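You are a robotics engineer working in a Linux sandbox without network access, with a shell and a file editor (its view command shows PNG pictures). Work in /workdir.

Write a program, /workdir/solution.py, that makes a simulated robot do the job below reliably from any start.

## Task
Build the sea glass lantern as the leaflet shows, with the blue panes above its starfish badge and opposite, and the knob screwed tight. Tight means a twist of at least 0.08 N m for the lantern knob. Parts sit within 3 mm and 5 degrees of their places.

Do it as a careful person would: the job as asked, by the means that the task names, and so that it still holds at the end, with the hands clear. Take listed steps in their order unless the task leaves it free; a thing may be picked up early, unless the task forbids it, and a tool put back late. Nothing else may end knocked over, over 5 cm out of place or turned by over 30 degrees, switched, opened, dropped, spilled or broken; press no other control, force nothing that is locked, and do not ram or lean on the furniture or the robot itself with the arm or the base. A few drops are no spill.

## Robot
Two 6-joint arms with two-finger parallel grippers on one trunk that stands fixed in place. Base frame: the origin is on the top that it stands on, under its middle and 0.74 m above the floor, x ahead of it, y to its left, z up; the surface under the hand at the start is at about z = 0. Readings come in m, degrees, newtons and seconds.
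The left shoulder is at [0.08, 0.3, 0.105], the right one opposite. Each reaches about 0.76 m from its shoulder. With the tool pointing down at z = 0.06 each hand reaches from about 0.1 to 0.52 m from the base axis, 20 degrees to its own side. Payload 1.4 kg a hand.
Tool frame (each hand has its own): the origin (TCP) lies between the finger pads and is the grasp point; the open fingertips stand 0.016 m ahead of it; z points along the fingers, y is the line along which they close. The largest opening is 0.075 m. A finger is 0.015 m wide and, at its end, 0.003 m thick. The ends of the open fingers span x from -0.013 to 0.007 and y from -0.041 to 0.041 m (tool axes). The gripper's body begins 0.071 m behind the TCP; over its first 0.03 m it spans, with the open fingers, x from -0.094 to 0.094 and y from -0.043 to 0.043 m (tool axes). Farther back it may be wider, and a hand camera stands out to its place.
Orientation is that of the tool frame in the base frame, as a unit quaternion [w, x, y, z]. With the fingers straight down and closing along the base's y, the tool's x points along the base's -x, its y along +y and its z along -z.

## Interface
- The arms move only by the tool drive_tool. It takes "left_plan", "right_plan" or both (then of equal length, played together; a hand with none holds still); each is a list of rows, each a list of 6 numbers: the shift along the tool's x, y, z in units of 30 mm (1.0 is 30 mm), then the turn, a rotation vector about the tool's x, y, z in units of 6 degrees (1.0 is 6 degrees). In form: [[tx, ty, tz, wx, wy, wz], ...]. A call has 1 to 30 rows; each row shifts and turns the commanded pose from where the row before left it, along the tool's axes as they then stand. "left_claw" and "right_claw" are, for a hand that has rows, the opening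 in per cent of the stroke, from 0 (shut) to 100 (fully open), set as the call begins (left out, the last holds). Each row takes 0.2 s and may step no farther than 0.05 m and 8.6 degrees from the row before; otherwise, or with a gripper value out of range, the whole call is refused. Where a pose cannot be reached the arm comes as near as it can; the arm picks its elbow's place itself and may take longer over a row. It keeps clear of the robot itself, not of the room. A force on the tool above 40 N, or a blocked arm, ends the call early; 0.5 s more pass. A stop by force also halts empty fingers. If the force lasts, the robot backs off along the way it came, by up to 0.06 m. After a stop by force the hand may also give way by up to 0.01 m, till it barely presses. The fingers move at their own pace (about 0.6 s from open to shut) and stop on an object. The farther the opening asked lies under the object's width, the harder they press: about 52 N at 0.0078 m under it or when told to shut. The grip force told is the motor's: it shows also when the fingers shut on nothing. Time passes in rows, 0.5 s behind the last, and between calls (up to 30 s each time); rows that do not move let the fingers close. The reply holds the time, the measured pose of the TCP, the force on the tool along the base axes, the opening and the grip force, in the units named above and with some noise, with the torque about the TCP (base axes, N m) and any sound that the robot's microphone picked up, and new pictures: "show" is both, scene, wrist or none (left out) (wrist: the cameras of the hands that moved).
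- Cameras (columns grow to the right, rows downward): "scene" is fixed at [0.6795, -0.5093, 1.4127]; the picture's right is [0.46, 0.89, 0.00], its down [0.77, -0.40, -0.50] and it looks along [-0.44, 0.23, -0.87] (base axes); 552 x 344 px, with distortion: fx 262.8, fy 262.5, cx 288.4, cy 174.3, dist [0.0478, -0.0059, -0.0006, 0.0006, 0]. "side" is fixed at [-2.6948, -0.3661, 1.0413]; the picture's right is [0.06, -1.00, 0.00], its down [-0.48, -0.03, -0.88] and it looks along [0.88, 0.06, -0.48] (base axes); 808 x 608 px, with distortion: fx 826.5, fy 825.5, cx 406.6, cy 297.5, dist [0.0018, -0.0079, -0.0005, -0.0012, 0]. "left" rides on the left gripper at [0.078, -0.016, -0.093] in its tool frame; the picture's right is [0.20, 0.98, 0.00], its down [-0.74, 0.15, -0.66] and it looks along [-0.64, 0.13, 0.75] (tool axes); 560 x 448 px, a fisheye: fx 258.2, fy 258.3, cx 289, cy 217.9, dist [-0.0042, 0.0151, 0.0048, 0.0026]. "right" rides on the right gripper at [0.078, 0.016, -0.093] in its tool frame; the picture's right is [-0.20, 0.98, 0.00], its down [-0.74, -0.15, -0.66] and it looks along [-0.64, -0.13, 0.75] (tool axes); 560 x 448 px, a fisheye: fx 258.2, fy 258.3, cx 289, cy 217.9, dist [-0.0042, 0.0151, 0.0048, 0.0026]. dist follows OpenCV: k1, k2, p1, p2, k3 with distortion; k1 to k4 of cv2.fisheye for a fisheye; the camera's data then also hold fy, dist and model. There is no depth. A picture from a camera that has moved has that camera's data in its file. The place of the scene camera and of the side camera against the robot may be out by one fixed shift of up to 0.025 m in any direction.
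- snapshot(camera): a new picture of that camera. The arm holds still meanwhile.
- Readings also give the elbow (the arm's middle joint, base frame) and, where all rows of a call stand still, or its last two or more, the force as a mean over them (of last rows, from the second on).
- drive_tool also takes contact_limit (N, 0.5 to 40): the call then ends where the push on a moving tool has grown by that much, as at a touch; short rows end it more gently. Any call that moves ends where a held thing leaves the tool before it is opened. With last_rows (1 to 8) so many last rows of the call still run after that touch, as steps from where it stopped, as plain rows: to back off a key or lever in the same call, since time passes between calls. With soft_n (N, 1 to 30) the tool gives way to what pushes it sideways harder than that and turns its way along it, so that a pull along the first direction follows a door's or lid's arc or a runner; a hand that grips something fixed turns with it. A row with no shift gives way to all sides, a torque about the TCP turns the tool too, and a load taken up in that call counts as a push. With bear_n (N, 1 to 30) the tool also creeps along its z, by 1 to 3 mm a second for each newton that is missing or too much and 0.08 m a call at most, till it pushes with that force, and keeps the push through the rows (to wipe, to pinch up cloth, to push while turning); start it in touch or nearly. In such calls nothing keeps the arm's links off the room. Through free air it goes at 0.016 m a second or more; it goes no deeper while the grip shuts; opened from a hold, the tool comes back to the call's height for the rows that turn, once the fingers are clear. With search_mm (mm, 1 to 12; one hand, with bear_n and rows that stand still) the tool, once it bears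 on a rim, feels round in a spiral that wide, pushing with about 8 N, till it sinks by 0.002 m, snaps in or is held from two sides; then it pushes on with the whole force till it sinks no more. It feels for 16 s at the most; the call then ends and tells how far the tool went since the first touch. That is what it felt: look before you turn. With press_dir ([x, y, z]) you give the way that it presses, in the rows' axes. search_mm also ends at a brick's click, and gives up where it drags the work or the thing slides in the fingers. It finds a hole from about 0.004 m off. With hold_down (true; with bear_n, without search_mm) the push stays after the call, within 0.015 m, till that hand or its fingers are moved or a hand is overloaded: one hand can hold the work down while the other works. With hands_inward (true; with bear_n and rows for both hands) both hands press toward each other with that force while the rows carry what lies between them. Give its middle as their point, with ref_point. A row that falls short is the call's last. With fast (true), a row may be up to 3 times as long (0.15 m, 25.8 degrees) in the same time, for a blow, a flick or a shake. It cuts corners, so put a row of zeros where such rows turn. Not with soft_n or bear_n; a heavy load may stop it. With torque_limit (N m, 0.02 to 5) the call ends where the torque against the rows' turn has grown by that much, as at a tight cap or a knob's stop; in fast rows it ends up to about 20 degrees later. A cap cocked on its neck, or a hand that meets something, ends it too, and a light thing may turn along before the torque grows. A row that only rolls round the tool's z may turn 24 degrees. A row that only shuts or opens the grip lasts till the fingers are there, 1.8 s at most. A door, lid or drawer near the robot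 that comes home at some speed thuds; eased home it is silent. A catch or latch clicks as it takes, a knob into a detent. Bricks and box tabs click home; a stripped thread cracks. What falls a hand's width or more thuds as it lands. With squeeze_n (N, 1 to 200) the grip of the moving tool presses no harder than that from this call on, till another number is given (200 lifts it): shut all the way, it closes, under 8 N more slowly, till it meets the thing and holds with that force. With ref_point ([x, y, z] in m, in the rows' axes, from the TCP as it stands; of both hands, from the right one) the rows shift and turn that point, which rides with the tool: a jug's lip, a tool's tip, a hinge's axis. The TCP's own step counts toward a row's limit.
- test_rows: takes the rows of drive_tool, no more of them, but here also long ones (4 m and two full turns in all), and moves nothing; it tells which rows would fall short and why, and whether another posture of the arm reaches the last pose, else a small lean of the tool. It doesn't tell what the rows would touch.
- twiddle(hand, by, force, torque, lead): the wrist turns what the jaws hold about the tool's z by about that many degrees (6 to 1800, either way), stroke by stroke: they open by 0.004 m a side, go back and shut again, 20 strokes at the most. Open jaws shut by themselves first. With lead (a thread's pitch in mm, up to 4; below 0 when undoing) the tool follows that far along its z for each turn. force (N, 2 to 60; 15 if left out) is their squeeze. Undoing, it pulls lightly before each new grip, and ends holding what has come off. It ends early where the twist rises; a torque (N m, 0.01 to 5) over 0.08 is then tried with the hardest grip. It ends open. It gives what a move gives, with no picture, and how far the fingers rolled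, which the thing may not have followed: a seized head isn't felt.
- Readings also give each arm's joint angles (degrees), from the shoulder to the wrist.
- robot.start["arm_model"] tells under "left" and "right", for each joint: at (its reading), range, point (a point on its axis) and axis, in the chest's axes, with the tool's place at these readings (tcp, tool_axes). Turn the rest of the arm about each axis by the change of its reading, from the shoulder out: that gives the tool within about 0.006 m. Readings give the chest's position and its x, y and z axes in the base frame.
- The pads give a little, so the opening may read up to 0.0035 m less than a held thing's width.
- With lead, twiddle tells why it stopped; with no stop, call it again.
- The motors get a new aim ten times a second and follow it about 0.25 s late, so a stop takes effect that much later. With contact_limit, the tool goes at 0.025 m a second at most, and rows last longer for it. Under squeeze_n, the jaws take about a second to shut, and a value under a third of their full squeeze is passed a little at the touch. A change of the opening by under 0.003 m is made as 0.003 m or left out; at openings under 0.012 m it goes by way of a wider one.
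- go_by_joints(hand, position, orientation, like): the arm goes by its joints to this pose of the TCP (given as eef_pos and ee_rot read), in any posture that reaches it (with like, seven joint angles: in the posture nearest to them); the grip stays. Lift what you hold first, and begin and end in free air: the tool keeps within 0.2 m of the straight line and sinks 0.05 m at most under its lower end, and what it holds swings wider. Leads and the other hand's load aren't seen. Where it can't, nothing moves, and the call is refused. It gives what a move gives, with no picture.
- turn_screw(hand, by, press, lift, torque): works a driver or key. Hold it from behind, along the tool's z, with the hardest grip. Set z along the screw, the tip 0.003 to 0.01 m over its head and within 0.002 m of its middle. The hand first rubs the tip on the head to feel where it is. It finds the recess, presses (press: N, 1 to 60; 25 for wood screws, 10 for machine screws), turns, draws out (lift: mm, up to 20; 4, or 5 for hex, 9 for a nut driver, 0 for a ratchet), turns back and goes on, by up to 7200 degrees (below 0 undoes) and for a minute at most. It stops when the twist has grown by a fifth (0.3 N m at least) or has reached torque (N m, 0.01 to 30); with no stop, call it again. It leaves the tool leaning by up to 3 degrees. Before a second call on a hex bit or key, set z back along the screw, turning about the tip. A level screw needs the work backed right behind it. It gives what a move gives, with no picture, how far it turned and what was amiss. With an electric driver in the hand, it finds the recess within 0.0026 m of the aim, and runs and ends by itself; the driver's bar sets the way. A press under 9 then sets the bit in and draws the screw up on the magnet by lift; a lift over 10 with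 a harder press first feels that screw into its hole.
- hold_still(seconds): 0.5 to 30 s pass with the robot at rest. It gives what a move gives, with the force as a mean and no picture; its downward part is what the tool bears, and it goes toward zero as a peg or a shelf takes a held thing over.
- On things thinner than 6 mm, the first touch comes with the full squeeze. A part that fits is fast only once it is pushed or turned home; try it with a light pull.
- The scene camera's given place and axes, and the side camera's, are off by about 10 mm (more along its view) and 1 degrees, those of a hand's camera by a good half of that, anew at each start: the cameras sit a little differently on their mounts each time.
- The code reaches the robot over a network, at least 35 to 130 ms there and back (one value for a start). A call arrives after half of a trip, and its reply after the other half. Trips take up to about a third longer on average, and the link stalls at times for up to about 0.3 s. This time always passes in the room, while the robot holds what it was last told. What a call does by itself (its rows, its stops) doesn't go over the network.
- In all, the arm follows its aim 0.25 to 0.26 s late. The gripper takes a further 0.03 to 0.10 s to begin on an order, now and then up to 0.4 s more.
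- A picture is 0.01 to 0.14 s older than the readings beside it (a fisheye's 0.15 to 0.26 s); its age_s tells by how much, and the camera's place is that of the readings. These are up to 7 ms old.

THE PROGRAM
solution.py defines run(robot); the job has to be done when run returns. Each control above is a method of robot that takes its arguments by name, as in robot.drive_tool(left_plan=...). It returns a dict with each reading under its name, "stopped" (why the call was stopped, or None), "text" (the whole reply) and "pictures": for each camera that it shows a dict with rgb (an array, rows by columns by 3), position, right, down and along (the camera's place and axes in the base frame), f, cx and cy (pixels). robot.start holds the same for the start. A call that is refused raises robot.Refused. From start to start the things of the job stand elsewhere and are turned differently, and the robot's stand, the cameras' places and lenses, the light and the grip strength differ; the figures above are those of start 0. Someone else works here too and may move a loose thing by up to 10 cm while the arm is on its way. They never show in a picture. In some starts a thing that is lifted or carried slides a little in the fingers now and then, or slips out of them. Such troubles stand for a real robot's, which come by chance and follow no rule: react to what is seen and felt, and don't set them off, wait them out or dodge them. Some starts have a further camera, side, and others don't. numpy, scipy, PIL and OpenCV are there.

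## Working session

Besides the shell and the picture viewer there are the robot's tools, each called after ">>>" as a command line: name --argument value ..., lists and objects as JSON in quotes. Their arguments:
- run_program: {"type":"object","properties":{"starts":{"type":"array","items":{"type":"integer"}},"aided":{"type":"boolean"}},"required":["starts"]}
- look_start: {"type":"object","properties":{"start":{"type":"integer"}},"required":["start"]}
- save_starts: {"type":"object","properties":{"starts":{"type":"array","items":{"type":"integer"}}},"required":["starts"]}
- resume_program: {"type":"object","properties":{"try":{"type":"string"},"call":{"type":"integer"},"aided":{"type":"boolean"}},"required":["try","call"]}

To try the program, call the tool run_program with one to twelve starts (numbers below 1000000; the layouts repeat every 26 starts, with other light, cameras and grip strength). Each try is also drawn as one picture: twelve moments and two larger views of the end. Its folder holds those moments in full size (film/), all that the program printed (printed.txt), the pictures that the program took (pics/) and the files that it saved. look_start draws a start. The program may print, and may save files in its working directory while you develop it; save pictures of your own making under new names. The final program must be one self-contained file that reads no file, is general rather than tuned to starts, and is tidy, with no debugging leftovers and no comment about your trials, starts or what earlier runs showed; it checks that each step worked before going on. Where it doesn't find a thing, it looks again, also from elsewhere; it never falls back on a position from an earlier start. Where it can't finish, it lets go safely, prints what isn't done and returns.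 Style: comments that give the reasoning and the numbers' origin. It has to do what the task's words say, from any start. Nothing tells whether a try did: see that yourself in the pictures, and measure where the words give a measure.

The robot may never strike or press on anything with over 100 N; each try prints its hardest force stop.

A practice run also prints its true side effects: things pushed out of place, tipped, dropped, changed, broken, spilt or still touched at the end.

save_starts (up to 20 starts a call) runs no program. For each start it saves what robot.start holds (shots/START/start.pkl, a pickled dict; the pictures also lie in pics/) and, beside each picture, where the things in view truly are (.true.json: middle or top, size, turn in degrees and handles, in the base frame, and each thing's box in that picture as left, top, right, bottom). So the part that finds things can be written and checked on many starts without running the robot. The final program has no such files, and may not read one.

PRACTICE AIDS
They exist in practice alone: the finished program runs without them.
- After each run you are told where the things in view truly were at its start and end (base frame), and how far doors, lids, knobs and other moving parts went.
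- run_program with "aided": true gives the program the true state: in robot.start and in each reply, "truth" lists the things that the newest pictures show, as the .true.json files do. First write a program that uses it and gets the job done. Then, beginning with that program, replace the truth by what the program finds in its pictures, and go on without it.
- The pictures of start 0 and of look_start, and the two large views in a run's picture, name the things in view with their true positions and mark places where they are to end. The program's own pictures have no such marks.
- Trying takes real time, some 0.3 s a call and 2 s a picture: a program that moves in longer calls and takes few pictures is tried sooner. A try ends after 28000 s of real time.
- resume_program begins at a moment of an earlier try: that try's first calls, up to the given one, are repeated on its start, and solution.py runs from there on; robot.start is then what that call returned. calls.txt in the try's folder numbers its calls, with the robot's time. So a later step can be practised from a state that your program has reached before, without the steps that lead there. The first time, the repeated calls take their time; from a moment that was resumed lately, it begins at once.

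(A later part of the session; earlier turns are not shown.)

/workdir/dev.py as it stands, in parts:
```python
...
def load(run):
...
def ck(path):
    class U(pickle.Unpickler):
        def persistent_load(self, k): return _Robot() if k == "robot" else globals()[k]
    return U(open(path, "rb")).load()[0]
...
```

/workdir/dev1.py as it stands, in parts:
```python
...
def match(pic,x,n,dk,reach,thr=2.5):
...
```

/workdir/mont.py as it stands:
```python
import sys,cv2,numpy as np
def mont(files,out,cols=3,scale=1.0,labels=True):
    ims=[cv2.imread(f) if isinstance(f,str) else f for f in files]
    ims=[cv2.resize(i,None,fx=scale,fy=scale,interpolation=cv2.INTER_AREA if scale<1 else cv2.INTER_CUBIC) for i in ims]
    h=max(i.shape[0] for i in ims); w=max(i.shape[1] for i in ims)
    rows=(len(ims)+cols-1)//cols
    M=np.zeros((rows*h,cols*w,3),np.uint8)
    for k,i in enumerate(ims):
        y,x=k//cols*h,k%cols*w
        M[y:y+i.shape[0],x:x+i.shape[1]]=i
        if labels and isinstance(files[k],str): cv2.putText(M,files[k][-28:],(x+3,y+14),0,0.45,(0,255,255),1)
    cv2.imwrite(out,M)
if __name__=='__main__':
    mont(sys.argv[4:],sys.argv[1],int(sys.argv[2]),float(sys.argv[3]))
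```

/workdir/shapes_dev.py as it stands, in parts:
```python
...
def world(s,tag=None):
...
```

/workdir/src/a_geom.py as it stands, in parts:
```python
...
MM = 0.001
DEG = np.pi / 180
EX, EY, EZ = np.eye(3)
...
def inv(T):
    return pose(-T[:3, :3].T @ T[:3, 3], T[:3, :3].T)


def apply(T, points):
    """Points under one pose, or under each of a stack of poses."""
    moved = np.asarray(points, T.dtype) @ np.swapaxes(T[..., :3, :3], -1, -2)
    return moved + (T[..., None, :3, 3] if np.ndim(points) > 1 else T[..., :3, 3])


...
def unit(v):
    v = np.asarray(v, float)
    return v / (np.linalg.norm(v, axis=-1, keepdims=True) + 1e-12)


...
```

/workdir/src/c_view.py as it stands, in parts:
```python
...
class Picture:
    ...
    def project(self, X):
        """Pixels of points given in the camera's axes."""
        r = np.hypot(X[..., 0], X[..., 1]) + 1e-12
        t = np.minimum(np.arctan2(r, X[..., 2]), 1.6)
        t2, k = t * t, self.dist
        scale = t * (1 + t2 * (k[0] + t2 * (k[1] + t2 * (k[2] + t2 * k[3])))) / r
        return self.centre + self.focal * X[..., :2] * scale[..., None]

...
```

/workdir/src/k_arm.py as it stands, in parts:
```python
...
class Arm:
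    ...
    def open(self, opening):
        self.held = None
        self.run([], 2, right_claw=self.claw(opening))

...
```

```bash
cd /workdir && grep -n "stroke\|TROUBLE\|sweep" runs/024_start105/log.txt | tail -14 | cut -c1-150; grep -A1 -B1 -E "^  #(37[3-8]) " runs/024_start105/log.txt | cut -c1-200;  grep "stroke" runs/024_start110/log.txt | tail -6; grep -A1 -B1 -E "^  #(39[0-2]|41[1-3]) " runs/024_start110/log.txt | cut -c1-200; for s in 104 107 108 109 126; do grep "^stroke" runs/024_start$s/log.txt | awk '{printf "%s ",$4}'; echo; done
```

```text
777:stroke 1575 torque 0.08 height 4.0 match 0.95
785:stroke 1680 torque 0.07 height 3.7 match 0.94
793:stroke 1785 torque 0.08 height 3.4 match 0.95
801:stroke 1890 torque 0.11 height 3.1 match 0.95
809:stroke 1995 torque 0.09 height 2.8 match 0.94
817:stroke 2100 torque 0.08 height 2.5 match 0.93
825:stroke 2205 torque 0.71 height 2.2 match 0.96
831:TROUBLE stopped in row 20 (right hand): the held thing left the tool; the commanded pose is now the measured one
840:sweep 75 -30 30
856:stroke 105 torque 0.72 height 1.9 match 0.97
863:TROUBLE stopped in row 23 (right hand): the held thing left the tool; the commanded pose is now the measured one
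872:sweep 75 -30 30
888:stroke 105 torque 0.28 height 1.9 match 0.95
894:TROUBLE stopped in row 18 (right hand): the held thing left the tool; the commanded pose is now the measured one
  #372 t960 rows 0 sync=1 F [-4.  1. -3.] w 41.7/0 dq [ 0.  -0.3  0.5 -0.7  0.5  0.6] 
  #373 t961 rows 2  F [-4.  0. -3.] w 41.7/0 dq [ 0.  -0.3  0.4 -0.7  0.5  0.6] 
   L133  leafl 1.00(1.2) roof 0.83 board 0.86 board 1.00 post 1.00 knob 0.96
--
grip miss [ 0.19 -0.18 -0.15]
  #374 t964 rows 6 right_c=0 squeeze=30 F [-4.  0. -1.] w 27.0/27 dq [ 0.  -0.1  0.1 -0.3  0.5  0.5] 
  #375 t969 rows 23  F [4. 1. 3.] w 0.0/9 dq [-0.8 -2.   2.4 -6.8 -0.8 -8.7] stopped in row 20 (right hand): the held thing left the tool; the commanded pose is now the measured one
  #376 t970 rows 0 sync=1 F [ 1.  0. -0.] w 0.0/9 dq [ 0.   0.   0.  -0.2  0.1 -0.1] 
  #377 t971 rows 0 hold=1 F [ 0. -1. -0.] w 0.0/8 dq [ 0.   0.1 -0.  -0.2  0.2 -0.1] 
TROUBLE stopped in row 20 (right hand): the held thing left the tool; the commanded pose is now the measured one
  #378 t973 rows 2 right_c=71.3 F [ 1.  0. -0.] w 53.2/0 dq [-0.1  0.  -0.  -0.4  0.1 -0.1] 
  #379 t975 rows 7  F [-2. -1. -2.] w 53.2/0 dq [-0.1 -0.3  0.3 -0.7 -0.8 -0.9] 
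stroke 1785 torque 0.06 height 2.8 match 0.91
stroke 1890 torque 0.04 height 2.5 match 0.92
stroke 1995 torque 0.08 height 2.2 match 0.92
stroke 2100 torque 0.04 height 1.9 match 0.90
stroke 2205 torque 0.58 height 1.7 match 0.89
stroke 105 torque 0.2 height 1.8 match 0.91
  #389 t954 rows 6 right_c=0 squeeze=30 F [0. 0. 0.] w 26.7/26 dq [ 0.1  0.  -0.1 -0.1  0.3  0.1] 
  #390 t959 rows 23  F [ 1. -1. -0.] w 0.0/41 dq [ -1.6  -4.2   5.  -10.2  -3.6 -16.1] stopped in row 19 (right hand): the held thing left the tool; the commanded pose is now the measured one
  #391 t960 rows 0 sync=1 F [ 0. -1. -1.] w 0.0/41 dq [ 0.  -0.   0.  -0.1  0.1 -0. ] 
  #392 t962 rows 0 hold=1 F [ 1. -0. -0.] w 0.0/41 dq [ 0.  -0.   0.  -0.1  0.2 -0. ] 
TROUBLE stopped in row 19 (right hand): the held thing left the tool; the commanded pose is now the measured one
--
  #410 t1010 rows 6 right_c=0 squeeze=30 F [-1.  0. -1.] w 26.7/26 dq [ 0.1 -0.1  0.  -0.3  0.3  0.5] 
  #411 t1015 rows 23  F [2. 2. 2.] w 0.0/8 dq [ -1.5  -4.    4.8 -10.   -3.2 -16. ] stopped in row 19 (right hand): the held thing left the tool; the commanded pose is now the measured one
  #412 t1016 rows 0 sync=1 F [1. 0. 0.] w 0.0/9 dq [-0.  -0.   0.  -0.1  0.1 -0.1] 
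  #413 t1017 rows 0 hold=1 F [2. 0. 1.] w 0.0/8 dq [ 0.  -0.   0.  -0.2  0.1 -0.1] 
TROUBLE stopped in row 19 (right hand): the held thing left the tool; the commanded pose is now the measured one
0.07 0.08 0.13 0.07 0.06 0.06 0.07 0.06 0.08 0.07 0.08 0.11 0.06 0.07 0.05 0.07 0.11 0.06 0.06 0.06 0.63 0.3 
0.08 0.09 0.06 0.05 0.06 0.04 0.06 0.08 0.04 0.06 0.07 0.06 0.09 0.09 0.07 0.05 0.08 0.06 0.06 0.03 0.24 0.29 
0.09 0.04 0.04 0.05 0.07 0.06 0.05 0.06 0.07 0.05 0.09 0.06 0.05 0.06 0.04 0.1 0.1 0.09 0.06 0.1 0.38 0.33 
0.06 0.1 0.11 0.09 0.06 0.03 0.08 0.05 0.06 0.06 0.08 0.1 0.04 0.09 0.07 0.06 0.1 0.06 0.06 0.03 0.25 0.27 
0.09 0.08 0.07 0.08 0.07 0.09 0.06 0.08 0.11 0.04 0.08 0.07 0.12 0.08 0.08 0.08 0.06 0.1 0.1 0.09 0.32 0.41 
```

```bash
cd /workdir && grep -il "crack\|thud" runs/024_*/log.txt; grep -n -E "=====|ST |   L|TROUBLE|seed" runs/024_start114/log.txt | awk '/===== candle$/{f=1} f' | head -44 | cut -c1-170
```

```text
121:===== candle
124:   L16  base 0.92 leafl 0.98(1.2) roof 0.97 frame 0.98(1.2) board 0.99 board 0.78 post 0.92 holde 0.95 candl 0.97 knob 0.71(1.7)
127:   L17  base 0.92 leafl 0.82(2.6) roof 0.89 frame 0.95(1.3) board 0.68 pane 0.49 pane 0.93 pane 0.92 pane 0.89 board 0.82 holde 0.90 candl 0.98
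128:  seed [ 0.26 -0.11  0.01] tilt 1 colour 0.46 match 0.98 worth 3.41
129:  seed [ 0.25 -0.13  0.03] tilt 91 colour 0.28 match 0.49 worth 0.61
130:  seed [ 0.24 -0.1   0.03] tilt 100 colour 0.26 match 0.45 worth 0.38
131:  seed [ 0.26 -0.13  0.03] tilt 91 colour 0.25 match 0.46 worth 0.45
132:  seed [ 0.25 -0.13  0.03] tilt 91 colour 0.24 match 0.56 worth 0.69
133:  seed [ 0.27 -0.13  0.03] tilt 106 colour 0.24 match 0.49 worth 0.47
134:  seed [ 0.25 -0.11  0.01] tilt 0 colour 0.43 match 0.99 worth 3.31
139:   L18  base 0.92 leafl 0.97(2.0) roof 0.97 frame 1.00(1.7) board 0.68 pane 0.59 pane 0.90 pane 0.89 pane 1.00 board 0.89 post 0.92 post 0.94 holde 0.90 candl 0.98(1.
141:   L19  base 0.87(1.4) leafl 0.99(1.2) roof 0.96 frame 0.96 board 0.68 pane 0.70 pane 0.91 pane 0.85 pane 1.00 board 0.89 post 0.93 holde 0.88 candl 0.97
146:   L20  base 0.90 leafl 0.72(1.2) roof 0.97 frame 0.98 board 0.56 pane 0.74 pane 0.93 pane 0.84 pane 0.93 board 0.85 post 1.00 holde 0.86 candl 0.91(1.4)
150:   L21  base 0.95(1.3) leafl 0.98(2.5) roof 0.86 board 0.88 board 0.86 post 0.99 holde 0.87 candl 0.88
151:ST arrive [-0.8  1.4 39.1] [-3.7  0.1  0.1] sd [0.5 0.5 1.3]
154:   L22  base 0.95(1.3) leafl 0.99(2.5) roof 0.89 board 0.77 board 0.81 post 1.00 holde 0.90 candl 0.88
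155:ST hover [ 0.9 -0.  26.8] [-0.7  0.4  0.1] sd [0.3 0.3 0.9]
157:ST nudge 21 [-0.8 -0.6 21.2] [ 0.2  0.6 -0.2] sd [0.3 0.3 0.9]
159:ST nudge 21 [ 0.5  0.9 20.3] [0.5 0.6 0.1] sd [0.4 0.3 0.9]
161:ST nudge 21 [-0.3 -0.1 21. ] [ 0.4  0.6 -0.1] sd [0.4 0.4 1. ]
163:ST nudge 17 [ 0.1  0.4 17.4] [ 0.9  0.7 -0. ] sd [0.4 0.4 1. ]
165:ST nudge 13 [ 0.2 -0.2 13.2] [1.6 0.8 0. ] sd [0.4 0.4 1. ]
167:   L23  base 0.94 leafl 0.94(3.0) roof 0.91(1.5) board 0.84 board 0.85 post 0.94 post 0.95 holde 0.87 candl 0.86
168:ST down -1 [-0.4  1.  -0.6] [ 0.4 -0.5 -0.4] sd [0.3 0.2 0.8]
171:   L24  base 0.96 leafl 1.00(2.2) roof 0.94(1.5) board 0.79 board 0.84 post 0.97 holde 0.88 candl 0.94(3.7) knob 0.56
172:ST left [ 1.6  1.3 -3.1] [ 1.  -2.7  0. ] sd [1.4 1.1 1.2]
175:   L25  base 0.98 leafl 1.00(2.2) frame 0.99(1.4) board 0.56 pane 0.65 pane 1.00 pane 0.85 pane 0.88 holde 0.90 candl 0.95(1.3)
178:   L26  base 0.96(1.4) leafl 1.00 roof 0.93 board 1.00 board 0.84 post 0.51 post 0.85 post 0.84 holde 0.79 candl 0.95(1.0) knob 0.68
179:TROUBLE it does not sit in its place
184:   L27  base 0.97 leafl 0.95(1.7) roof 0.80 frame 0.96(1.2) board 0.71 pane 0.64 pane 0.91 pane 0.89 pane 0.94 board 0.94 post 0.87 post 0.85 post 0.94 holde 0.86 can
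187:   L28  base 0.97 leafl 1.00 roof 0.89(1.2) board 0.84 post 0.77 post 0.84 post 0.76 holde 0.76 candl 0.99 knob 0.71
190:   L29  base 0.95 roof 0.95 frame 1.00 board 0.83 pane 0.47 board 0.82 post 0.91 post 0.94 post 0.91 post 0.89 holde 0.88 candl 0.99 knob 0.68
193:   L30  base 0.98(1.1) leafl 1.00(2.4) roof 0.94 frame 0.98 board 0.99 board 0.91 post 0.97 post 0.90 post 0.87 post 0.89 holde 0.88 candl 0.96 knob 0.69
194:  seed [ 0.3  -0.22  0.02] tilt 91 colour 0.17 match 0.70 worth 0.60
195:  seed [ 0.33 -0.25  0.02] tilt 88 colour 0.17 match 0.75 worth 0.71
196:  seed [ 0.43 -0.32  0.03] tilt 114 colour 0.16 match 0.61 worth 0.47
197:  seed [ 0.31 -0.24  0.04] tilt 129 colour 0.16 match 0.56 worth 0.39
198:  seed [ 0.4  -0.31  0.04] tilt 115 colour 0.14 match 0.55 worth 0.38
199:  seed [ 0.43 -0.31  0.04] tilt 117 colour 0.14 match 0.67 worth 0.58
200:  seed [ 0.39 -0.17  0.04] tilt 3 colour 0.00 match 0.99 worth 0.00
201:  seed [ 0.39 -0.17  0.04] tilt 0 colour 0.00 match 0.98 worth 0.00
204:   L31  base 0.91 leafl 0.67 roof 0.98 board 1.00 board 0.89 post 0.93 post 0.84 post 0.93 holde 0.82 candl 0.96 knob 0.82
207:   L32  base 0.90 leafl 0.87(2.3) roof 0.95 frame 0.96 board 0.69 pane 0.58 pane 1.00 pane 0.91 pane 0.89 board 0.93 post 0.87 post 0.92 post 0.86 holde 0.86 candl 0.
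210:   L33  base 0.89 leafl 0.86(2.3) roof 0.97 frame 0.99 board 0.74 pane 0.51 pane 0.87 pane 0.95 pane 0.85 board 0.94 holde 0.97 candl 0.93
```

```bash
cd /workdir && cat > lz.py <<'E'
"""lz.py run a b name [name..]: believed poses relative to the base, per look"""
from dev import *
run=sys.argv[1]
for k in range(int(sys.argv[2]),int(sys.argv[3])+1):
    d=pickle.load(open(f'runs/{run}/L{k:03d}.pkl','rb'));B=[T for n,T in d['things'] if n=='base'][0]
    print(k,' | '.join('%s %s %s'%(n[-6:],((inv(B)@T)[:3,3]/MM).round(1),((inv(B)@T)[:2,2]/DEG).round(1)) for n,T in d['things'] if any(n.endswith(a) for a in sys.argv[4:]) and (np.linalg.norm((inv(B)@T)[:2,3])<.1 or len(sys.argv)==5)))
E
cat > zoom.py <<'E'
"""zoom.py run name half scale k..: crops of looks round a thing -> v/m.png"""
from dev import *
run,name,half,scale=sys.argv[1],sys.argv[2],int(sys.argv[3]),float(sys.argv[4]);ims=[]
for k in map(int,sys.argv[5:]):
    d=pickle.load(open(f'runs/{run}/L{k:03d}.pkl','rb'));pic=Picture(d['data'])
    B=[T for n,T in d['things'] if n=='base'][0]
    T=min([T for n,T in d['things'] if n.endswith(name)],key=lambda T:np.linalg.norm((T-B)[:2,3]))
    up={'base':.07,'post':.06,'pane':.05}.get(name,.02)
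    p=(2*pic.project(apply(inv(d['camera'])@T,[[0,0,up]]))[0]).astype(int)
    im=cv2.copyMakeBorder(cv2.imread(f'runs/{run}/L{k:03d}.jpg'),*[half]*4,0)
    x,y=np.clip(p,0,(1119,895));im=im[y:y+2*half,x:x+2*half].copy();cv2.putText(im,str(k),(3,14),0,.5,(0,255,255));ims.append(im)
mont(ims,'v/m.png',min(len(ims),3 if len(ims)!=4 else 2),scale)
E
python lz.py 024_start114 14 28 holder candle | tail -13; python zoom.py 024_start114 candle 130 1.8 20 22 24 25 26 27; sed -n 110,135p src/d_parts.py
```

```text
16 holder [ 0.2 -0.7 32.2] [-0.1  0.3]
17 holder [ 0.3 -0.8 32.2] [-0.3  0.4]
18 holder [ 0.2 -0.8 32.2] [-0.2  0.4]
19 holder [ 0.2 -0.8 32.1] [-0.1  0.5]
20 holder [ 0.2 -0.8 32.1] [-0.1  0.5]
21 holder [-0.3 -0.8 32.8] [0.9 0.6] | candle [-0.1 -1.9 74.9] [-1.8 -1.9]
22 holder [-0.3 -0.5 32.4] [ 1.1 -0.2] | candle [-0.4  0.  62.2] [ 0.3 -0.4]
23 holder [-0.4 -0.5 32.4] [ 0.8 -0. ] | candle [-0.8 -1.5 34.8] [ 1.5 -0.1]
24 holder [-0.5 -0.5 32.6] [ 0.7 -0. ] | candle [-2.6 -0.2 32.6] [ 3.3 -1.2]
25 holder [-0.5 -0.5 32.8] [0.4 0.1] | candle [-2.9  0.1 33.6] [ 2.9 -1.7]
26 holder [-0.5 -0.5 32.4] [ 0.4 -0.1] | candle [-3.2 -0.5 34.1] [ 3.7 -0.9]
27 holder [-0.5 -0.5 32.3] [ 0.4 -0.2] | candle [-2.4 -0.6 34.1] [ 2.6 -0.8]
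28 holder [-0.5 -0.5 32.1] [ 0.2 -0.1] | candle [-2.3 -0.6 34.2] [ 2.7 -0.7]
        s.edge((64 * x, 64 * y, 11), (19.1 * x, 19.1 * y, 31.6), 10)
    s.mantle((2.7, CAP), (2.7, 59.5), 4)
    s.shoulder(1.5, 61, 12)
    return s.finish()


def holder_shape():
    s = Shape("brass", 0, (0, 90, 180))
    s.tube(20.3, 25, (0, 22))
    s.drum((25, 0), (25, 3))
    s.circle(25, 22, 40)
    s.circle(20.3, 22, 32)
    s.circle(25, 0, 32)
    s.circle(20.3, 3, 24)
    s.mantle((25, 0), (25, 22), 6)
    return s.finish()


def candle_shape():
    s = Shape("cream", 0, (0, 90))
    s.drum((19, 0), (19, 41))
    s.paint = "flame"
    s.drum((2, 41), (4, 48), (1, 58))
    s.circle(19, 41, 32)
    s.circle(19, 0, 32)
    s.mantle((19, 0), (19, 41), 10)
```

View /workdir/v/m.png

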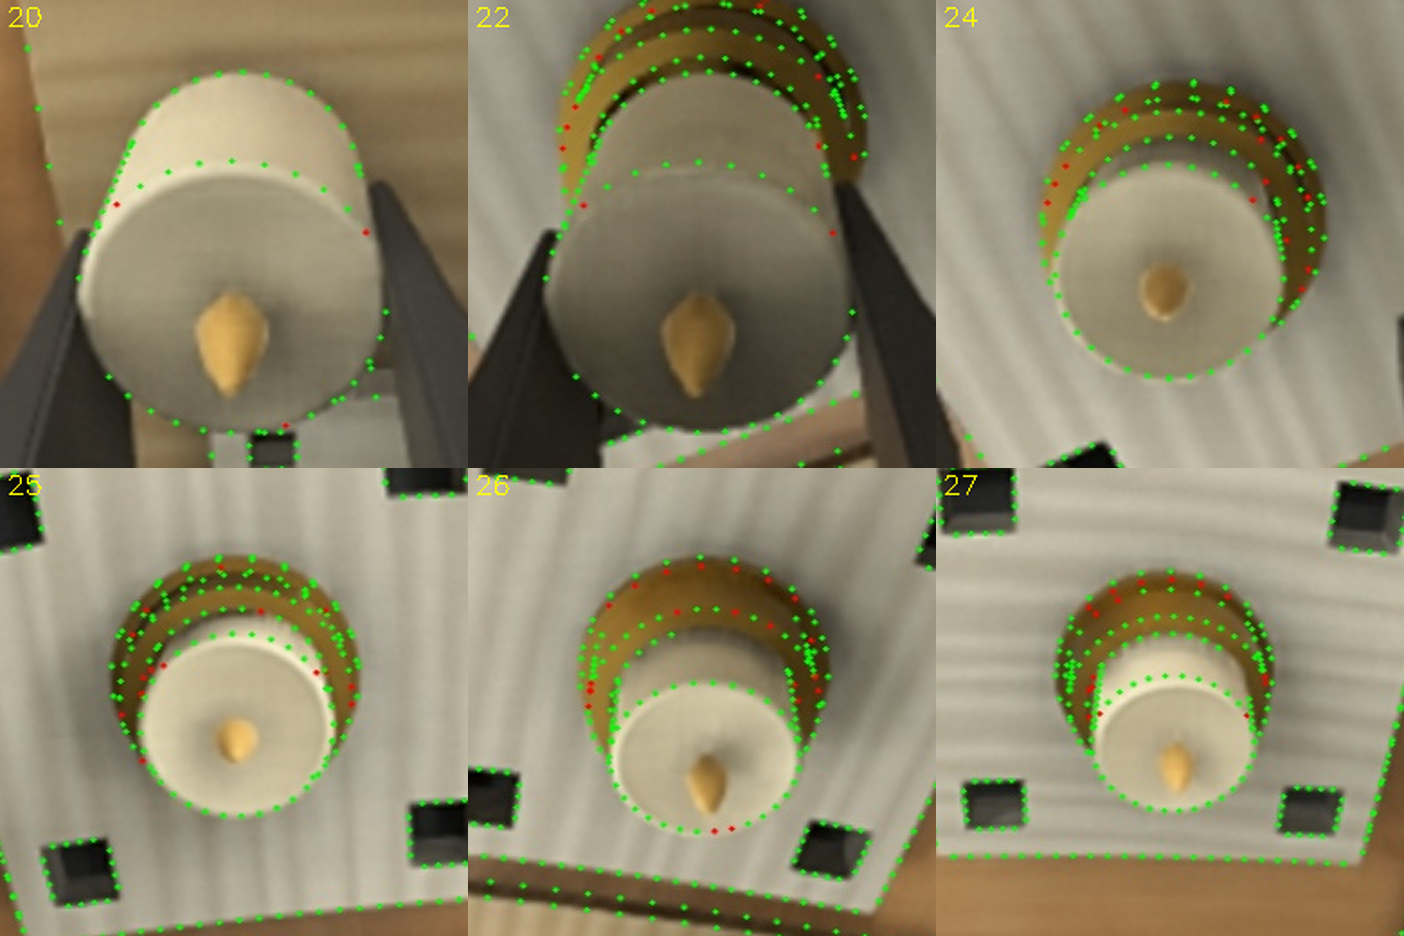

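```bash
cd /workdir && cat src/h_search.py
```

```text
# ----------------------------------------------------------------------------------------------
# Searching pictures for a shape whose place is not known.
# ----------------------------------------------------------------------------------------------

SMALL = 0.05        # the radius under which a thing counts as small


def sphere_points(count):
    z = 1 - (2 * np.arange(count) + 1) / count
    a = np.arange(count) * np.pi * (3 - 5 ** 0.5)
    return np.c_[np.sqrt(1 - z * z) * np.cos(a), np.sqrt(1 - z * z) * np.sin(a), z]


class View:
    """A picture made ready for a search: the camera's pose, its colours, and what is not yet
    covered by known things (shape, pose)."""

    def __init__(self, picture, camera, white, covers):
        self.picture, self.back = picture, inv(camera).astype(np.float32)
        self.colours = picture.colours(white)
        self.soft = cv2.GaussianBlur(picture.channels, (0, 0), 1.2)
        steps = np.linalg.norm(np.gradient(self.soft, axis=(0, 1)), axis=(0, 3))
        steps = cv2.dilate(steps * picture.valid, np.ones((25, 25), np.uint8))
        self.busy = steps / (steps + 8)
        self.free = picture.valid.copy()
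        for shape, T in covers:
            for hull, _ in shape.solids:
                triangles = hull.points[hull.simplices]
                X = apply(self.back @ T, np.vstack([hull.points, triangles.mean(1),
                                                    *(triangles + triangles[:, [1, 2, 0]]) / 2]))
                X = X[X[:, 2] > 0.1 * np.linalg.norm(X, axis=1)]
                if len(X) > 2:
                    rim = cv2.convexHull(picture.project(X).astype(np.int32))
                    cv2.fillConvexPoly(self.free, rim, 0)

    def agreement(self, X, paints):
        """For sets of spots in the camera's axes: how well they show their colours, and how much
        that counts, by the share of them that is in sight."""
        pixels = self.picture.project(X.astype(np.float32))
        free = self.picture.at(self.free, pixels)
        x, y = np.moveaxis((pixels * free[..., None]).astype(int), 2, 0)
        return (self.colours[y, x, paints] * free).sum(1) / (free.sum(1) + 1e-6), free.mean(1) ** 2


class Template:
    """What a shape looks like from each side: coloured spots, and edges with the way across."""
    SIDES = sphere_points(160)
    COUNT = 40

    def __init__(self, shape):
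        self.shape = shape
        size = (len(self.SIDES), self.COUNT)
        self.made = np.zeros(size[0], bool)
        self.spots, self.edges, self.across = np.zeros((3, *size, 3), np.float32)
        self.paints, self.dark = np.zeros((2, *size), int)

    def make(self, k):
        shape, side, random = self.shape, self.SIDES[k], np.random.default_rng(k)
        eye = shape.middle + 0.35 * side
        points, normals, paints = (a[:600] for a in shape.skin)
        chance = np.maximum(normals @ side, 0) * ~shape.hides(eye, points, -0.15 * MM)
        # Each colour gets its say, however little of it there is.
        chance /= np.sqrt(np.bincount(paints, chance)[paints] + 1)
        pick = random.choice(len(points), self.COUNT, p=chance / chance.sum())
        self.spots[k], self.paints[k] = points[pick], paints[pick]
        points, tangents, dark, line = shape.edges(eye)
        across = np.cross(tangents, side)
        seen = np.flatnonzero(shape.shows(eye, points, line) & (np.linalg.norm(across, axis=1) > 0.3))
        pick = seen[np.linspace(0, len(seen) - 1, self.COUNT).astype(int)] if len(seen) else 0
        self.edges[k], self.across[k] = points[pick], unit(across[pick])
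        self.dark[k] = np.sign((across[pick] * dark[pick]).sum(-1))
        self.made[k] = True

    def rate(self, views, poses, width=None):
        """How well the colours agree, for each pose; with a width, times how much the picture
        changes over that width across the edges."""
        total, weight = np.zeros((2, len(poses)))
        for view in views:
            picture, T = view.picture, view.back @ poses.astype(np.float32)
            middle = apply(T, self.shape.middle)
            side = (-(middle[:, None] @ T[:, :3, :3])[:, 0] @ self.SIDES.T.astype(np.float32)).argmax(1)
            for k in np.unique(side[~self.made[side]]):
                self.make(k)
            value, share = view.agreement(apply(T, self.spots[side]), self.paints[side])
            if width:
                one, two = (picture.project(apply(T, self.edges[side] + e * self.across[side]))
                            for e in (width, -width))
                both = picture.at(view.free, one) * picture.at(view.free, two)
                change = picture.at(view.soft, one) - picture.at(view.soft, two)
                size = np.linalg.norm(change, axis=2) * (change[..., 0] * self.dark[side] <= 0)
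                value *= (both * size / (size + 30)).sum(1) / (both.sum(1) + 4)
            total, weight = total + share * value, weight + share
        return total / (weight + 0.25)


def scatter(random, poses, middle, shift_mm, turn_deg):
    """The poses, each shifted along and turned about the table's axes at random."""
    moved = poses.copy()
    turn = Rotation.from_rotvec(random.normal(size=(len(poses), 3)) * turn_deg * DEG).as_matrix()
    moved[:, :3, :3] = turn @ poses[:, :3, :3]
    moved[:, :3, 3] += apply(poses, middle) - apply(moved, middle) \
        + random.normal(size=(len(poses), 3)) * shift_mm * MM
    return moved


def distinct(poses, scores, shape, count):
    """The best poses, none of them near a better one."""
    marks = apply(poses, [shape.middle, shape.middle + shape.radius * EZ / 2])
    left, chosen = np.argsort(-scores), []
    while len(left) and len(chosen) < count:
        chosen.append(left[0])
        left = left[np.linalg.norm(marks[left] - marks[left[0]], axis=2).max(1) > shape.radius / 3]
    return poses[chosen], scores[chosen]


def grid_step(shape):
    return float(np.clip(shape.radius / 6, 6 * MM, 16 * MM))


def likely_places(views, shape, rests, grid, count):
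    """Sifts a grid of places (rows, columns, 3) with spots taken from all resting poses."""
    random = np.random.default_rng(0)
    points, normals, paints = (a[:400] for a in shape.skin)
    poses = rests[random.integers(len(rests), size=len(points))]
    up = np.argsort(-(poses[:, 2, :3] * normals).sum(1) + random.random(len(points)))[:20]
    spots = (poses[up, :3, :3] @ points[up, :, None])[..., 0] + poses[up, :3, 3]
    places = grid.reshape(-1, 3)
    total, weight = np.zeros((2, len(places)))
    for view in views:
        middles = view.picture.project(apply(view.back, places + spots.mean(0)))
        near = np.flatnonzero(np.abs(middles - view.picture.centre).max(1) < 300)
        value, share = view.agreement(apply(view.back, places[near, None] + spots), paints[up])
        if shape.radius < SMALL:
            # Walls and glare have pale colours too, but no sharp edges.
            value *= view.picture.at(view.busy, middles[near])
        total[near] += share * value
        weight[near] += share
    score = (total / (weight + 0.25)).reshape(grid.shape[:2]).astype(np.float32)
    if shape.radius < SMALL:
        # No one patch may crowd out the others: only its best place and those around count.
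        patch = np.ones((5, 5), np.uint8)
        score = cv2.dilate(score * (score == cv2.dilate(score, np.ones((7, 7), np.uint8))), patch)
    return places[np.argsort(-score.ravel())[:count]]


def search(views, shape, grid, aslant, guesses):
    """The likeliest few poses of a shape that rests on one of the grid's places, and the guesses,
    each with its score. aslant(poses) tells by how many degrees it may lean there."""
    template, random = Template(shape), np.random.default_rng(0)
    step_mm = grid_step(shape) / MM
    step_deg = np.clip(1.3 * grid_step(shape) / shape.radius / DEG, 10, 30)
    rests = np.array([shape.resting(yaw, tilt) for tilt in shape.tilts for yaw in
                      np.arange(0, max(shape.period, 1) if tilt % 180 == 0 else 360, step_deg)])
    places = likely_places(views, shape, rests, grid, min(1200, 20000 // len(rests)))
    poses = np.tile(rests, (len(places), 1, 1))
    poses[:, :3, 3] += np.repeat(places, len(rests), 0)
    scores = np.concatenate([template.rate(views, part, 0.5 * step_mm * MM)
                             for part in np.array_split(poses, len(poses) // 2000 + 1)])
    seeds = distinct(poses, scores, shape, 24)[0]
    for share in (0.6, 0.5, 0.3, 0.2):
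        turns = np.outer(aslant(seeds), (1, 1, 0)) + step_deg * EZ
        poses, turns = (np.repeat(a, 1600 // len(seeds), 0) for a in (seeds, turns))
        poses = scatter(random, poses, shape.middle, share * np.array([step_mm, step_mm, 4]),
                        share * turns).reshape(len(seeds), -1, 4, 4)
        poses[:, 0] = seeds
        width = max(2, 0.7 * share * step_mm) * MM
        scores = template.rate(views, poses.reshape(-1, 4, 4), width).reshape(len(seeds), -1)
        seeds, scores = distinct(poses[np.arange(len(seeds)), scores.argmax(1)], scores.max(1),
                                 shape, max(6, len(seeds) * 2 // 3))
    seeds = np.array([*seeds[:6], *guesses])
    return zip(seeds, template.rate(views, seeds, width))
```

```bash
cd /workdir && grep -n -E "=====|ST |TROUBLE|TRIAL|choose|grip miss|in hand|refind" runs/024_start115/log.txt | awk '/===== post/{f=1} f' | head -120 | grep -v "nudge 1[59]\|nudge 107" | sed 's/ sd .*//; s/  */ /g; s/^[0-9]*:ST//' | cut -c1-90 | paste - - - | cut -c1-210
```

```text
173:===== post	174:choose post cost 8.4 tilt 64 height 89 goal 1 [ 0. -0. 1. 0.45 -0.19 0.01]	181:grip miss [0.64 0.08 0.12]
185:in hand [ 2.83 -0.21 -0.76 -0.38 -1.73 0.03] opening 0.0172	 arrive [ 1.8 1.6 38.5] [ 3.1 -2.4 -0.2]	190:TRIAL [0. 0.]
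 hover [ 0.4 0. 23.7] [ 1.2 -1. -0.2]	 nudge 11 [ 0.3 1.9 13.3] [ 0.6 -0.1 0. ]	 down -1 [ 0.1 2. -0.4] [ 0.6 -0.2 0. ]
 left [ 0.1 -0.6 -0.1] [-0.2 0.3 0. ]	212:===== post	213:choose post cost 9.3 tilt 54 height 111 goal 1 [ 0. -0. 1. 0.39 -0.12 0.01]
220:grip miss [-0.38 -0.11 -0.6 ]	224:in hand [ 2.07 -0.66 1.6 -0.35 -0.95 -0.01] opening 0.0172	 arrive [ 3.4 -0.9 37.7] [ 2.9 -1.2 -0.4]
229:TRIAL [0. 0.]	 hover [-0.8 -1.3 22.5] [ 0.9 -0.5 -0.2]	 nudge 11 [ 0.8 0.7 11.3] [-0.5 0.1 -0.2]
 down -1 [0.1 1. 0.7] [ 0.1 -0.1 -0. ]	 left [-0.3 -2. 0. ] [-1.1 0.2 -0.4]	253:===== post
254:choose post cost 6.4 tilt 42 height 73 goal 1 [ 0. -0. 1. 0.38 -0.25 0.01]	261:grip miss [ 0.38 -1.16 1.05]	265:in hand [ 4.58 -0.15 2.32 -0.01 -0.92 -0.48] opening 0.0172
 arrive [ 1.7 -0.8 36.3] [ 2.8 -3. -0.4]	270:TRIAL [0. 0.]	 hover [-0.7 0.9 24.5] [ 1.3 -1.1 0.2]
 nudge 11 [-0.3 -1.8 9.2] [-1.2 1.2 -0.1]	 down -1 [-0. -1.8 2. ] [-0.1 0.4 -0.5]	 left [ 0. -1.1 0.2] [-0.8 0.1 -0.2]
294:===== post	295:choose post cost 5.3 tilt 34 height 73 goal 1 [ 0. -0. 1. 0.32 -0.18 0.01]	302:grip miss [-0.54 0.06 0.13]
306:in hand [ 0.97 -0.98 0.11 -0.69 -0.66 0.51] opening 0.0173	 arrive [ 1.7 -0.7 35.9] [ 4.3 -2.3 -0.1]	311:TRIAL [0. 0.]
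 hover [-0.6 0.5 22.6] [ 1.6 -0.6 0. ]	 nudge 11 [ 0.4 1.5 11.8] [-0.6 0.2 -0. ]	 down -1 [0.1 1. 0.5] [-0.1 0. -0.1]
 left [-0. -0.1 0.3] [-0.1 0. -0.3]	335:===== blue pane	336:choose blue pane cost 10.1 tilt 55 height 75 goal 1 [ 0. -0. 1. 0.42 -0.15 0.03]
343:grip miss [-1.19 -1.29 -0.39]	347:in hand [ 0.23 -3.34 1.98 -0.25 -1.77 -3.58] opening 0.0034	 arrive [ -0.2 0.4 125.7] [ 5.6 -2.1 0.2]
352:TRIAL [0. 0.]	 hover [ -1.1 -1.7 110.3] [ 2.3 0.1 -0. ]	 nudge 97 [ 1.3 -1.1 97.3] [ 0.2 0.4 -0.3]
 nudge 97 [-0.1 1.1 96.3] [ 0. -0. -0.]	 nudge 97 [ 0.5 0.1 97.1] [ 0.1 -0. -0.1]	 nudge 93 [ 1.9 -0. 95.2] [-0.1 -0.3 -0.2]
 nudge 89 [ 6.9 1.7 93.8] [-0.6 -2.2 -0.2]	375:TRIAL [0. 0.]	 hover [ -0.8 -0.9 109.1] [ 2.2 -0.2 -0. ]
 nudge 97 [ 0.2 -2.8 97.5] [ 0.3 -0. -0.2]	 nudge 97 [ 0.2 2.4 97.5] [ 0.6 -0. -0.1]	 nudge 97 [-0.4 1.9 97.2] [ 0.6 -0. -0. ]
 nudge 97 [ 0.3 -1.2 96.1] [ 0.4 0. -0.1]	 nudge 93 [ 1.2 1.6 94.7] [ 0.4 -0.4 -0.1]	 nudge 89 [ 5.7 2.1 93.7] [ 0.2 -1.7 -0.3]
400:TRIAL [1.75 0. ]	 hover [ -0.5 -0.7 110. ] [ 2.4 -0.1 0.3]	 nudge 97 [ 0.6 1.1 97. ] [0.5 0.2 0. ]
 nudge 97 [ 1.8 0.5 97.3] [ 0.5 0.2 -0.1]	 nudge 93 [ 4.5 1.4 94.8] [ 0.5 -0.3 -0.3]	 nudge 89 [ 5.1 2.3 93.7] [-0. -1.4 -0.1]
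421:TRIAL [-1.75 0. ]	 hover [ -0.3 -1.7 108.9] [ 2.6 -0.2 -0.4]	 nudge 97 [-2.6 0.1 97.1] [ 0.7 0. -0. ]
 nudge 97 [-1.9 -0.1 97.1] [ 0.7 0. -0.1]	 nudge 93 [-0.8 -0.3 93. ] [ 0.1 0.1 -0.3]	 nudge 89 [-2.2 2.2 88.4] [-0.4 0.2 -0.1]
 down 70 [-1.8 -0.1 67.8] [-0.5 0.1 0.2]	 down 19 [-1. -0.7 20.5] [-0.2 0. 0.3]	 left [ 0. -0. 0.] [ 0. -0. -0.]
455:TROUBLE it does not sit in its place	478:refind blue pane moved 29.7 tilt 5	479:choose blue pane cost 38.1 tilt 30 height 87 goal 2 [-0. 0. 1. 0.17 0.04 0.01]
483:TROUBLE the blue pane is not where it was	506:refind blue pane moved 36.4 tilt 6	507:choose blue pane cost 38.9 tilt 0 height 86 goal 2 [-0. 0. 1. 0.17 0.04 0.01]
511:TROUBLE no room for the fingers at the blue pane	533:refind blue pane moved 37.6 tilt 7	534:choose blue pane cost 40.7 tilt 25 height 87 goal 2 [-0. 0. 1. 0.17 0.04 0.01]
538:TROUBLE the blue pane is not where it was	599:refind blue pane moved 41.0 tilt 7	
```

```bash
cd /workdir && cat > t20.py <<'E'
from dev import *
import re,collections
R=collections.defaultdict(list)
for d in sorted(glob.glob('runs/024_*')):
    L=0;name=None;first=None
    hand=ck(sorted(glob.glob(d+'/ck_*.pkl'))[0]).world.hand.local
    for l in open(d+'/log.txt'):
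        m=re.match(r'   L(\d+)',l)
        if m: L=int(m[1])
        if l.startswith('choose'): name=l[7:].split(' cost')[0]
        if l.startswith(('in hand','ST hover','ST down')):
            p=pickle.load(open(f'{d}/L{L:03d}.pkl','rb'));tool=p['camera']@inv(p['mount'])@hand
            Ts=[inv(tool)@T for n,T in p['things'] if n==name]
            mid={'post':.08,'pane':.07}.get(name.split()[-1],0)
            T=min(Ts,key=lambda T:np.linalg.norm(apply(T,(0,0,mid))))
            if name in('candle','candle holder','knob'):
                z=T[:3,2];n=unit(EY-z*z[1])
            else: k=np.abs(T[1,:2]).argmax();n=T[:3,k]*np.sign(T[1,k])
            y=(T[:3,3]-6*MM*EZ)@n/MM
            if 'frame' in name: y=abs(y)-48
            R[name.split()[-1],l.split()[1]].append((y,n[2]/DEG,-n[0]/DEG,int(d.split('start')[1])))
for k,v in sorted(R.items()):
    v=np.array(v);print(k,len(v),'mean',v[:,:3].mean(0).round(1),'sd',v[:,:3].std(0).round(1),'worst',[(int(v[np.abs(v[:,i]).argmax(),3]),round(v[np.abs(v[:,i]).argmax(),i],1)) for i in range(3)])
print(np.array([x for x in R['pane','hand']+R['pane','hover']+R['pane','down'] if x[3]==115]).round(1))
E
python t20.py | sed 's/np.float64//g'
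```

```text
('candle', 'down') 11 mean [-0.1  0.2  0. ] sd [0.2 0.3 0.3] worst [(107, (-0.5)), (115, (1.2)), (115, (0.7))]
('candle', 'hand') 10 mean [-0.1  0.2  0. ] sd [0.3 0.4 0.2] worst [(107, (-0.5)), (115, (1.1)), (115, (0.6))]
('candle', 'hover') 11 mean [-0.1  0.2  0. ] sd [0.2 0.3 0.3] worst [(107, (-0.6)), (115, (1.2)), (115, (0.7))]
('frame', 'down') 7 mean [ 0.  -0.1  0. ] sd [0.2 0.2 0.1] worst [(126, (0.4)), (104, (-0.4)), (109, (0.2))]
('frame', 'hand') 7 mean [ 0.1 -0.2  0.1] sd [0.2 0.3 0.2] worst [(126, (0.4)), (109, (-0.4)), (109, (0.3))]
('frame', 'hover') 17 mean [ 0.1 -0.1  0.1] sd [0.1 0.2 0.1] worst [(126, (0.4)), (104, (-0.4)), (108, (0.3))]
('holder', 'down') 10 mean [0.1 0.1 0. ] sd [0.2 0.1 0. ] worst [(115, (0.4)), (105, (0.4)), (104, (0.0))]
('holder', 'hand') 10 mean [0.2 0.1 0. ] sd [0.2 0.2 0. ] worst [(110, (0.4)), (104, (0.4)), (104, (0.1))]
('holder', 'hover') 10 mean [0.1 0.1 0. ] sd [0.2 0.1 0. ] worst [(115, (0.4)), (105, (0.3)), (104, (0.0))]
('knob', 'down') 2 mean [-0.3 -0.   0.5] sd [0.1 0.2 0.3] worst [(107, (-0.3)), (107, (-0.2)), (107, (0.8))]
('knob', 'hand') 9 mean [-0.1 -0.   0.1] sd [0.1 0.2 0.3] worst [(107, (-0.3)), (107, (0.3)), (107, (0.9))]
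('knob', 'hover') 12 mean [-0.1  0.   0. ] sd [0.2 0.2 0.3] worst [(107, (-0.3)), (110, (0.4)), (107, (0.8))]
('pane', 'down') 58 mean [-0.6  0.1  0.4] sd [0.7 0.8 0.6] worst [(115, (-3.0)), (115, (3.0)), (115, (2.4))]
('pane', 'hand') 29 mean [-0.5  0.1  0.3] sd [0.8 0.7 0.6] worst [(115, (-3.1)), (115, (3.1)), (105, (2.1))]
('pane', 'hover') 33 mean [-0.8  0.4  0.6] sd [1.  1.1 0.8] worst [(115, (-3.0)), (115, (3.0)), (115, (2.4))]
('post', 'down') 34 mean [ 0.1  0.3 -0. ] sd [0.3 0.4 0.4] worst [(105, (0.9)), (109, (1.1)), (126, (1.2))]
('post', 'hand') 32 mean [ 0.1  0.2 -0.2] sd [0.2 0.4 0.5] worst [(105, (0.7)), (126, (0.9)), (108, (1.1))]
('post', 'hover') 38 mean [ 0.1  0.4 -0. ] sd [0.2 0.5 0.5] worst [(105, (0.9)), (109, (1.2)), (126, (1.2))]
('roof', 'down') 7 mean [ 0.  -0.2 -0. ] sd [0.1 0.2 0.1] worst [(126, (0.2)), (110, (-0.5)), (110, (0.2))]
('roof', 'hand') 7 mean [ 0.1 -0.2 -0. ] sd [0.1 0.2 0.1] worst [(126, (0.2)), (110, (-0.6)), (104, (-0.2))]
('roof', 'hover') 7 mean [ 0.  -0.2 -0. ] sd [0.1 0.2 0.1] worst [(126, (0.2)), (110, (-0.5)), (110, (0.2))]
[[ -3.1   3.1   2.1 115. ]
 [ -3.    3.    2.4 115. ]
 [ -3.    3.    2.4 115. ]
 [ -3.    3.    2.4 115. ]
 [ -3.    3.    2.4 115. ]
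 [ -3.    3.    2.4 115. ]
 [ -3.    3.    2.4 115. ]]
```

```bash
cd /workdir && awk '/===== candle$/{f=1} f' runs/024_start120/log.txt | grep -v seed | head -62 | sed 's/ sd .*//; s/  */ /g; s/\( L[0-9]*\) .*\(candl[^k]*\).*/\1 \2/' | cut -c1-110 | paste - - ; python - <<'E'
from dev import *
for k in range(14,30):
    d=pickle.load(open(f'runs/024_start120/L{k:03d}.pkl','rb'))
    T=[T for n,T in d['things'] if n=='candle'][0];print(k,d['call'],apply(T,(0,0,.029)).round(3),T[:3,2].round(2),end=' | ')
E
```

```text
===== candle	 #33 t87 rows 0 sync=1 F [-4. -1. -1.] w 67.9/0 dq [-0. -0.4 0.4 -0.5 0. -0.5] 
 #34 t93 rows 26 F [2. 1. 2.] w 67.9/0 dq [ 0.1 -0. -0.1 0.3 0.5 -0.5] 	 L16 candl 0.88 
 #35 t93 rows 0 sync=1 F [2. 1. 2.] w 67.9/0 dq [ 0.1 -0. -0. 0.3 0.5 -0.5] 	 #36 t100 rows 30 F [-2. -2. -2.] w 67.9/0 dq [-0.2 -0.1 0.2 -0.4 -0.5 0.1] 
 L17 candl 0.97(2.3)	refind candle moved 1.9 tilt 90
choose candle cost 32.5 tilt -105 height 23 goal 12 [-1. 0. 0. 0.36 -0.37 0.02]	 #37 t105 rows 0 sync=1 F [-1. -2. -3.] w 67.9/0 dq [-0. -0.1 0.1 -0.3 -0.5 0.1] 
 #38 t108 rows 11 right_c=85.3 F [-3. -2. -1.] w 64.0/0 dq [ 0.1 -0.1 0.2 0.4 -0.5 -0.3] 	 L18 candl 0.08 
TROUBLE the candle is not where it was	 #39 t109 rows 2 right_c=85.3 F [-3. -2. -0.] w 64.0/0 dq [ 0.1 -0.1 0.2 0.4 -0.5 -0.3] 
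 #40 t111 rows 7 F [-3. -3. -1.] w 64.0/0 dq [-0.2 -0.3 0.2 -0.5 -0.2 -0.4] 	 #41 t111 rows 0 sync=1 F [-2. -2. -1.] w 64.0/0 dq [-0.2 -0.3 0.2 -0.5 -0.2 -0.4] 
 #42 t114 rows 11 F [-4. -1. -2.] w 64.0/0 dq [-0. -0.3 0.2 0.4 -0.5 -0.4] 	 L19 base 0.96 leafl 0.98(1.4) roof 0.89 frame 0.94 board 0.86 board 0.85 post 0.82 post 0.65 holde 0.86 knob 
 #43 t115 rows 0 sync=1 F [-3. -3. -2.] w 64.0/0 dq [-0. -0.3 0.2 0.4 -0.5 -0.4] 	 #44 t118 rows 12 F [3. 0. 2.] w 64.0/0 dq [0.1 0. 0.2 0.3 0.5 0.7] 
 L20 candl 0.21 	 #45 t119 rows 0 sync=1 F [-1. 1. -2.] w 64.0/0 dq [0.1 0. 0.2 0.3 0.5 0.7] 
 #46 t124 rows 23 F [ 2. -1. 1.] w 64.0/0 dq [ 0.1 0.2 -0.1 -0.3 -0.3 -0.6] 	 L21 candl 0.01 
 #47 t125 rows 0 sync=1 F [ 2. -0. 1.] w 64.0/0 dq [ 0.1 0.2 -0.1 -0.3 -0.3 -0.6] 	 #48 t132 rows 29 F [2. 1. 2.] w 64.0/0 dq [-0.1 0.2 -0.2 0.4 0.4 0.5] 
 L22 candl 0.07	refind candle moved 78.1 tilt 89
TROUBLE the hand finds no way to take the candle to its place	 #49 t137 rows 2 right_c=85.3 F [1. 0. 1.] w 64.0/0 dq [-0.1 0.2 -0.1 0.3 0.4 0.5] 
 #50 t139 rows 7 F [-2. -1. -2.] w 64.0/0 dq [-0.1 -0.2 0.3 -0.5 0.4 0.2] 	 #51 t140 rows 0 sync=1 F [-3. -2. -3.] w 64.0/0 dq [-0.1 -0.2 0.3 -0.5 0.4 0.2] 
 #52 t144 rows 17 F [-3. -1. -3.] w 64.0/0 dq [-0. -0.2 0. 0.5 -0.6 -0.4] 	 L23 base 0.94 leafl 0.98(1.1) roof 0.89 frame 0.98(1.3) board 0.82 board 0.84 post 0.83 post 0.72 holde 0.85 
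 #53 t144 rows 0 sync=1 F [-1. -1. 0.] w 64.0/0 dq [-0. -0.2 0.1 0.4 -0.6 -0.4] 	 #54 t147 rows 12 F [2. 0. 2.] w 64.0/0 dq [0.1 0.1 0.1 0.4 0.5 0.4] 
 L24 base 0.90 leafl 0.83 roof 0.92(1.1) frame 0.97(1.2) board 0.65 pane 0.80 pane 0.78 pane 0.90 pane 0.84 bo	 #55 t148 rows 0 sync=1 F [ 3. -0. 2.] w 64.0/0 dq [0.1 0. 0.1 0.3 0.5 0.4] 
 #56 t152 rows 17 F [ 2. -0. 1.] w 64.0/0 dq [-0.1 -0.1 -0.3 0.7 -0.5 -0.4] 	 L25 candl 0.92(3.0) 
 #57 t153 rows 0 sync=1 F [ 0. -1. 2.] w 64.0/0 dq [ 0. -0.1 -0.1 0.5 -0.5 -0.3] 	 #58 t155 rows 6 F [2. 0. 1.] w 64.0/0 dq [ 0.2 -0.1 0.1 -0.5 -0.4 -0.4] 
 L26 candl 0.98(1.3)	refind candle moved 4.2 tilt 92
TROUBLE the hand finds no way to take the candle to its place	 #59 t160 rows 2 right_c=85.3 F [1. 0. 1.] w 64.0/0 dq [ 0.2 -0.1 0.1 -0.5 -0.4 -0.4] 
 #60 t162 rows 8 F [1. 1. 0.] w 64.0/0 dq [ 0.1 -0.1 0.1 -0.4 0.4 0.6] 	 #61 t163 rows 0 sync=1 F [1. 1. 1.] w 64.0/0 dq [ 0.1 -0.1 0.1 -0.4 0.4 0.6] 
 #62 t166 rows 10 F [-3. -1. -2.] w 64.0/0 dq [-0.4 0.3 -0.6 0.6 -0.5 -0. ] 	 L27 base 0.93 leafl 1.00 roof 0.88 frame 1.00 board 0.83 board 0.82 post 0.81 post 0.69 holde 0.87 knob 0.98
 #63 t166 rows 0 sync=1 F [3. 1. 2.] w 64.0/0 dq [-0.1 0.2 -0.2 0.5 -0.5 -0. ] 	 #64 t169 rows 12 F [3. 0. 2.] w 64.0/0 dq [0.1 0. 0.2 0.3 0.7 0.6] 
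 L28 base 0.91 leafl 0.90 roof 0.90 frame 0.95 board 0.64 pane 0.83 pane 0.80 pane 0.92 pane 0.86 board 0.86 p	 #65 t170 rows 0 sync=1 F [1. 0. 1.] w 64.0/0 dq [0.1 0. 0.2 0.3 0.7 0.6] 
 #66 t174 rows 17 F [ 2. -0. 1.] w 64.0/0 dq [ 0. 0. -0. 0.4 -0.5 -0.6] 	 L29 candl 0.90 
 #67 t175 rows 0 sync=1 F [ 1. -1. 1.] w 64.0/0 dq [-0. -0. -0. 0.4 -0.5 -0.4] 	 #68 t177 rows 6 F [ 2. -0. 2.] w 64.0/0 dq [ 0.1 0.1 -0.2 -0.4 -0.2 -0.2] 
 L30 candl 0.98	refind candle moved 1.1 tilt 89
TROUBLE the hand finds no way to take the candle to its place	 #69 t182 rows 2 right_c=85.3 F [ 1. -1. 1.] w 64.0/0 dq [ 0.1 0. -0.1 -0.4 -0.2 -0.1] 
14 30 [ 0.241 -0.211  0.019] [-0.64 -0.76 -0.01] | 15 32 [ 0.241 -0.211  0.019] [-0.64 -0.77 -0.  ] | 16 34 [ 0.241 -0.211  0.019] [-0.64 -0.77 -0.  ] | 17 36 [ 0.24  -0.211  0.016] [-0.65 -0.76 -0.02] | 18 38 [ 0.241 -0.212  0.019] [-0.65 -0.76 -0.  ] | 19 42 [ 0.241 -0.212  0.019] [-0.65 -0.76 -0.  ] | 20 44 [ 0.241 -0.212  0.019] [-0.65 -0.76 -0.  ] | 21 46 [ 0.241 -0.212  0.019] [-0.65 -0.76 -0.  ] | 22 48 [ 0.241 -0.212  0.019] [-0.65 -0.76 -0.  ] | 23 52 [ 0.171 -0.241  0.019] [-0.91 -0.41  0.02] | 24 54 [ 0.171 -0.241  0.019] [-0.91 -0.41  0.02] | 25 56 [ 0.172 -0.241  0.016] [-0.91 -0.41 -0.01] | 26 58 [ 0.171 -0.242  0.017] [-0.91 -0.42 -0.01] | 27 62 [ 0.171 -0.242  0.018] [-0.91 -0.42 -0.02] | 28 64 [ 0.171 -0.242  0.018] [-0.91 -0.42 -0.02] | 29 66 [ 0.171 -0.241  0.018] [-0.91 -0.42 -0.01] | 
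```

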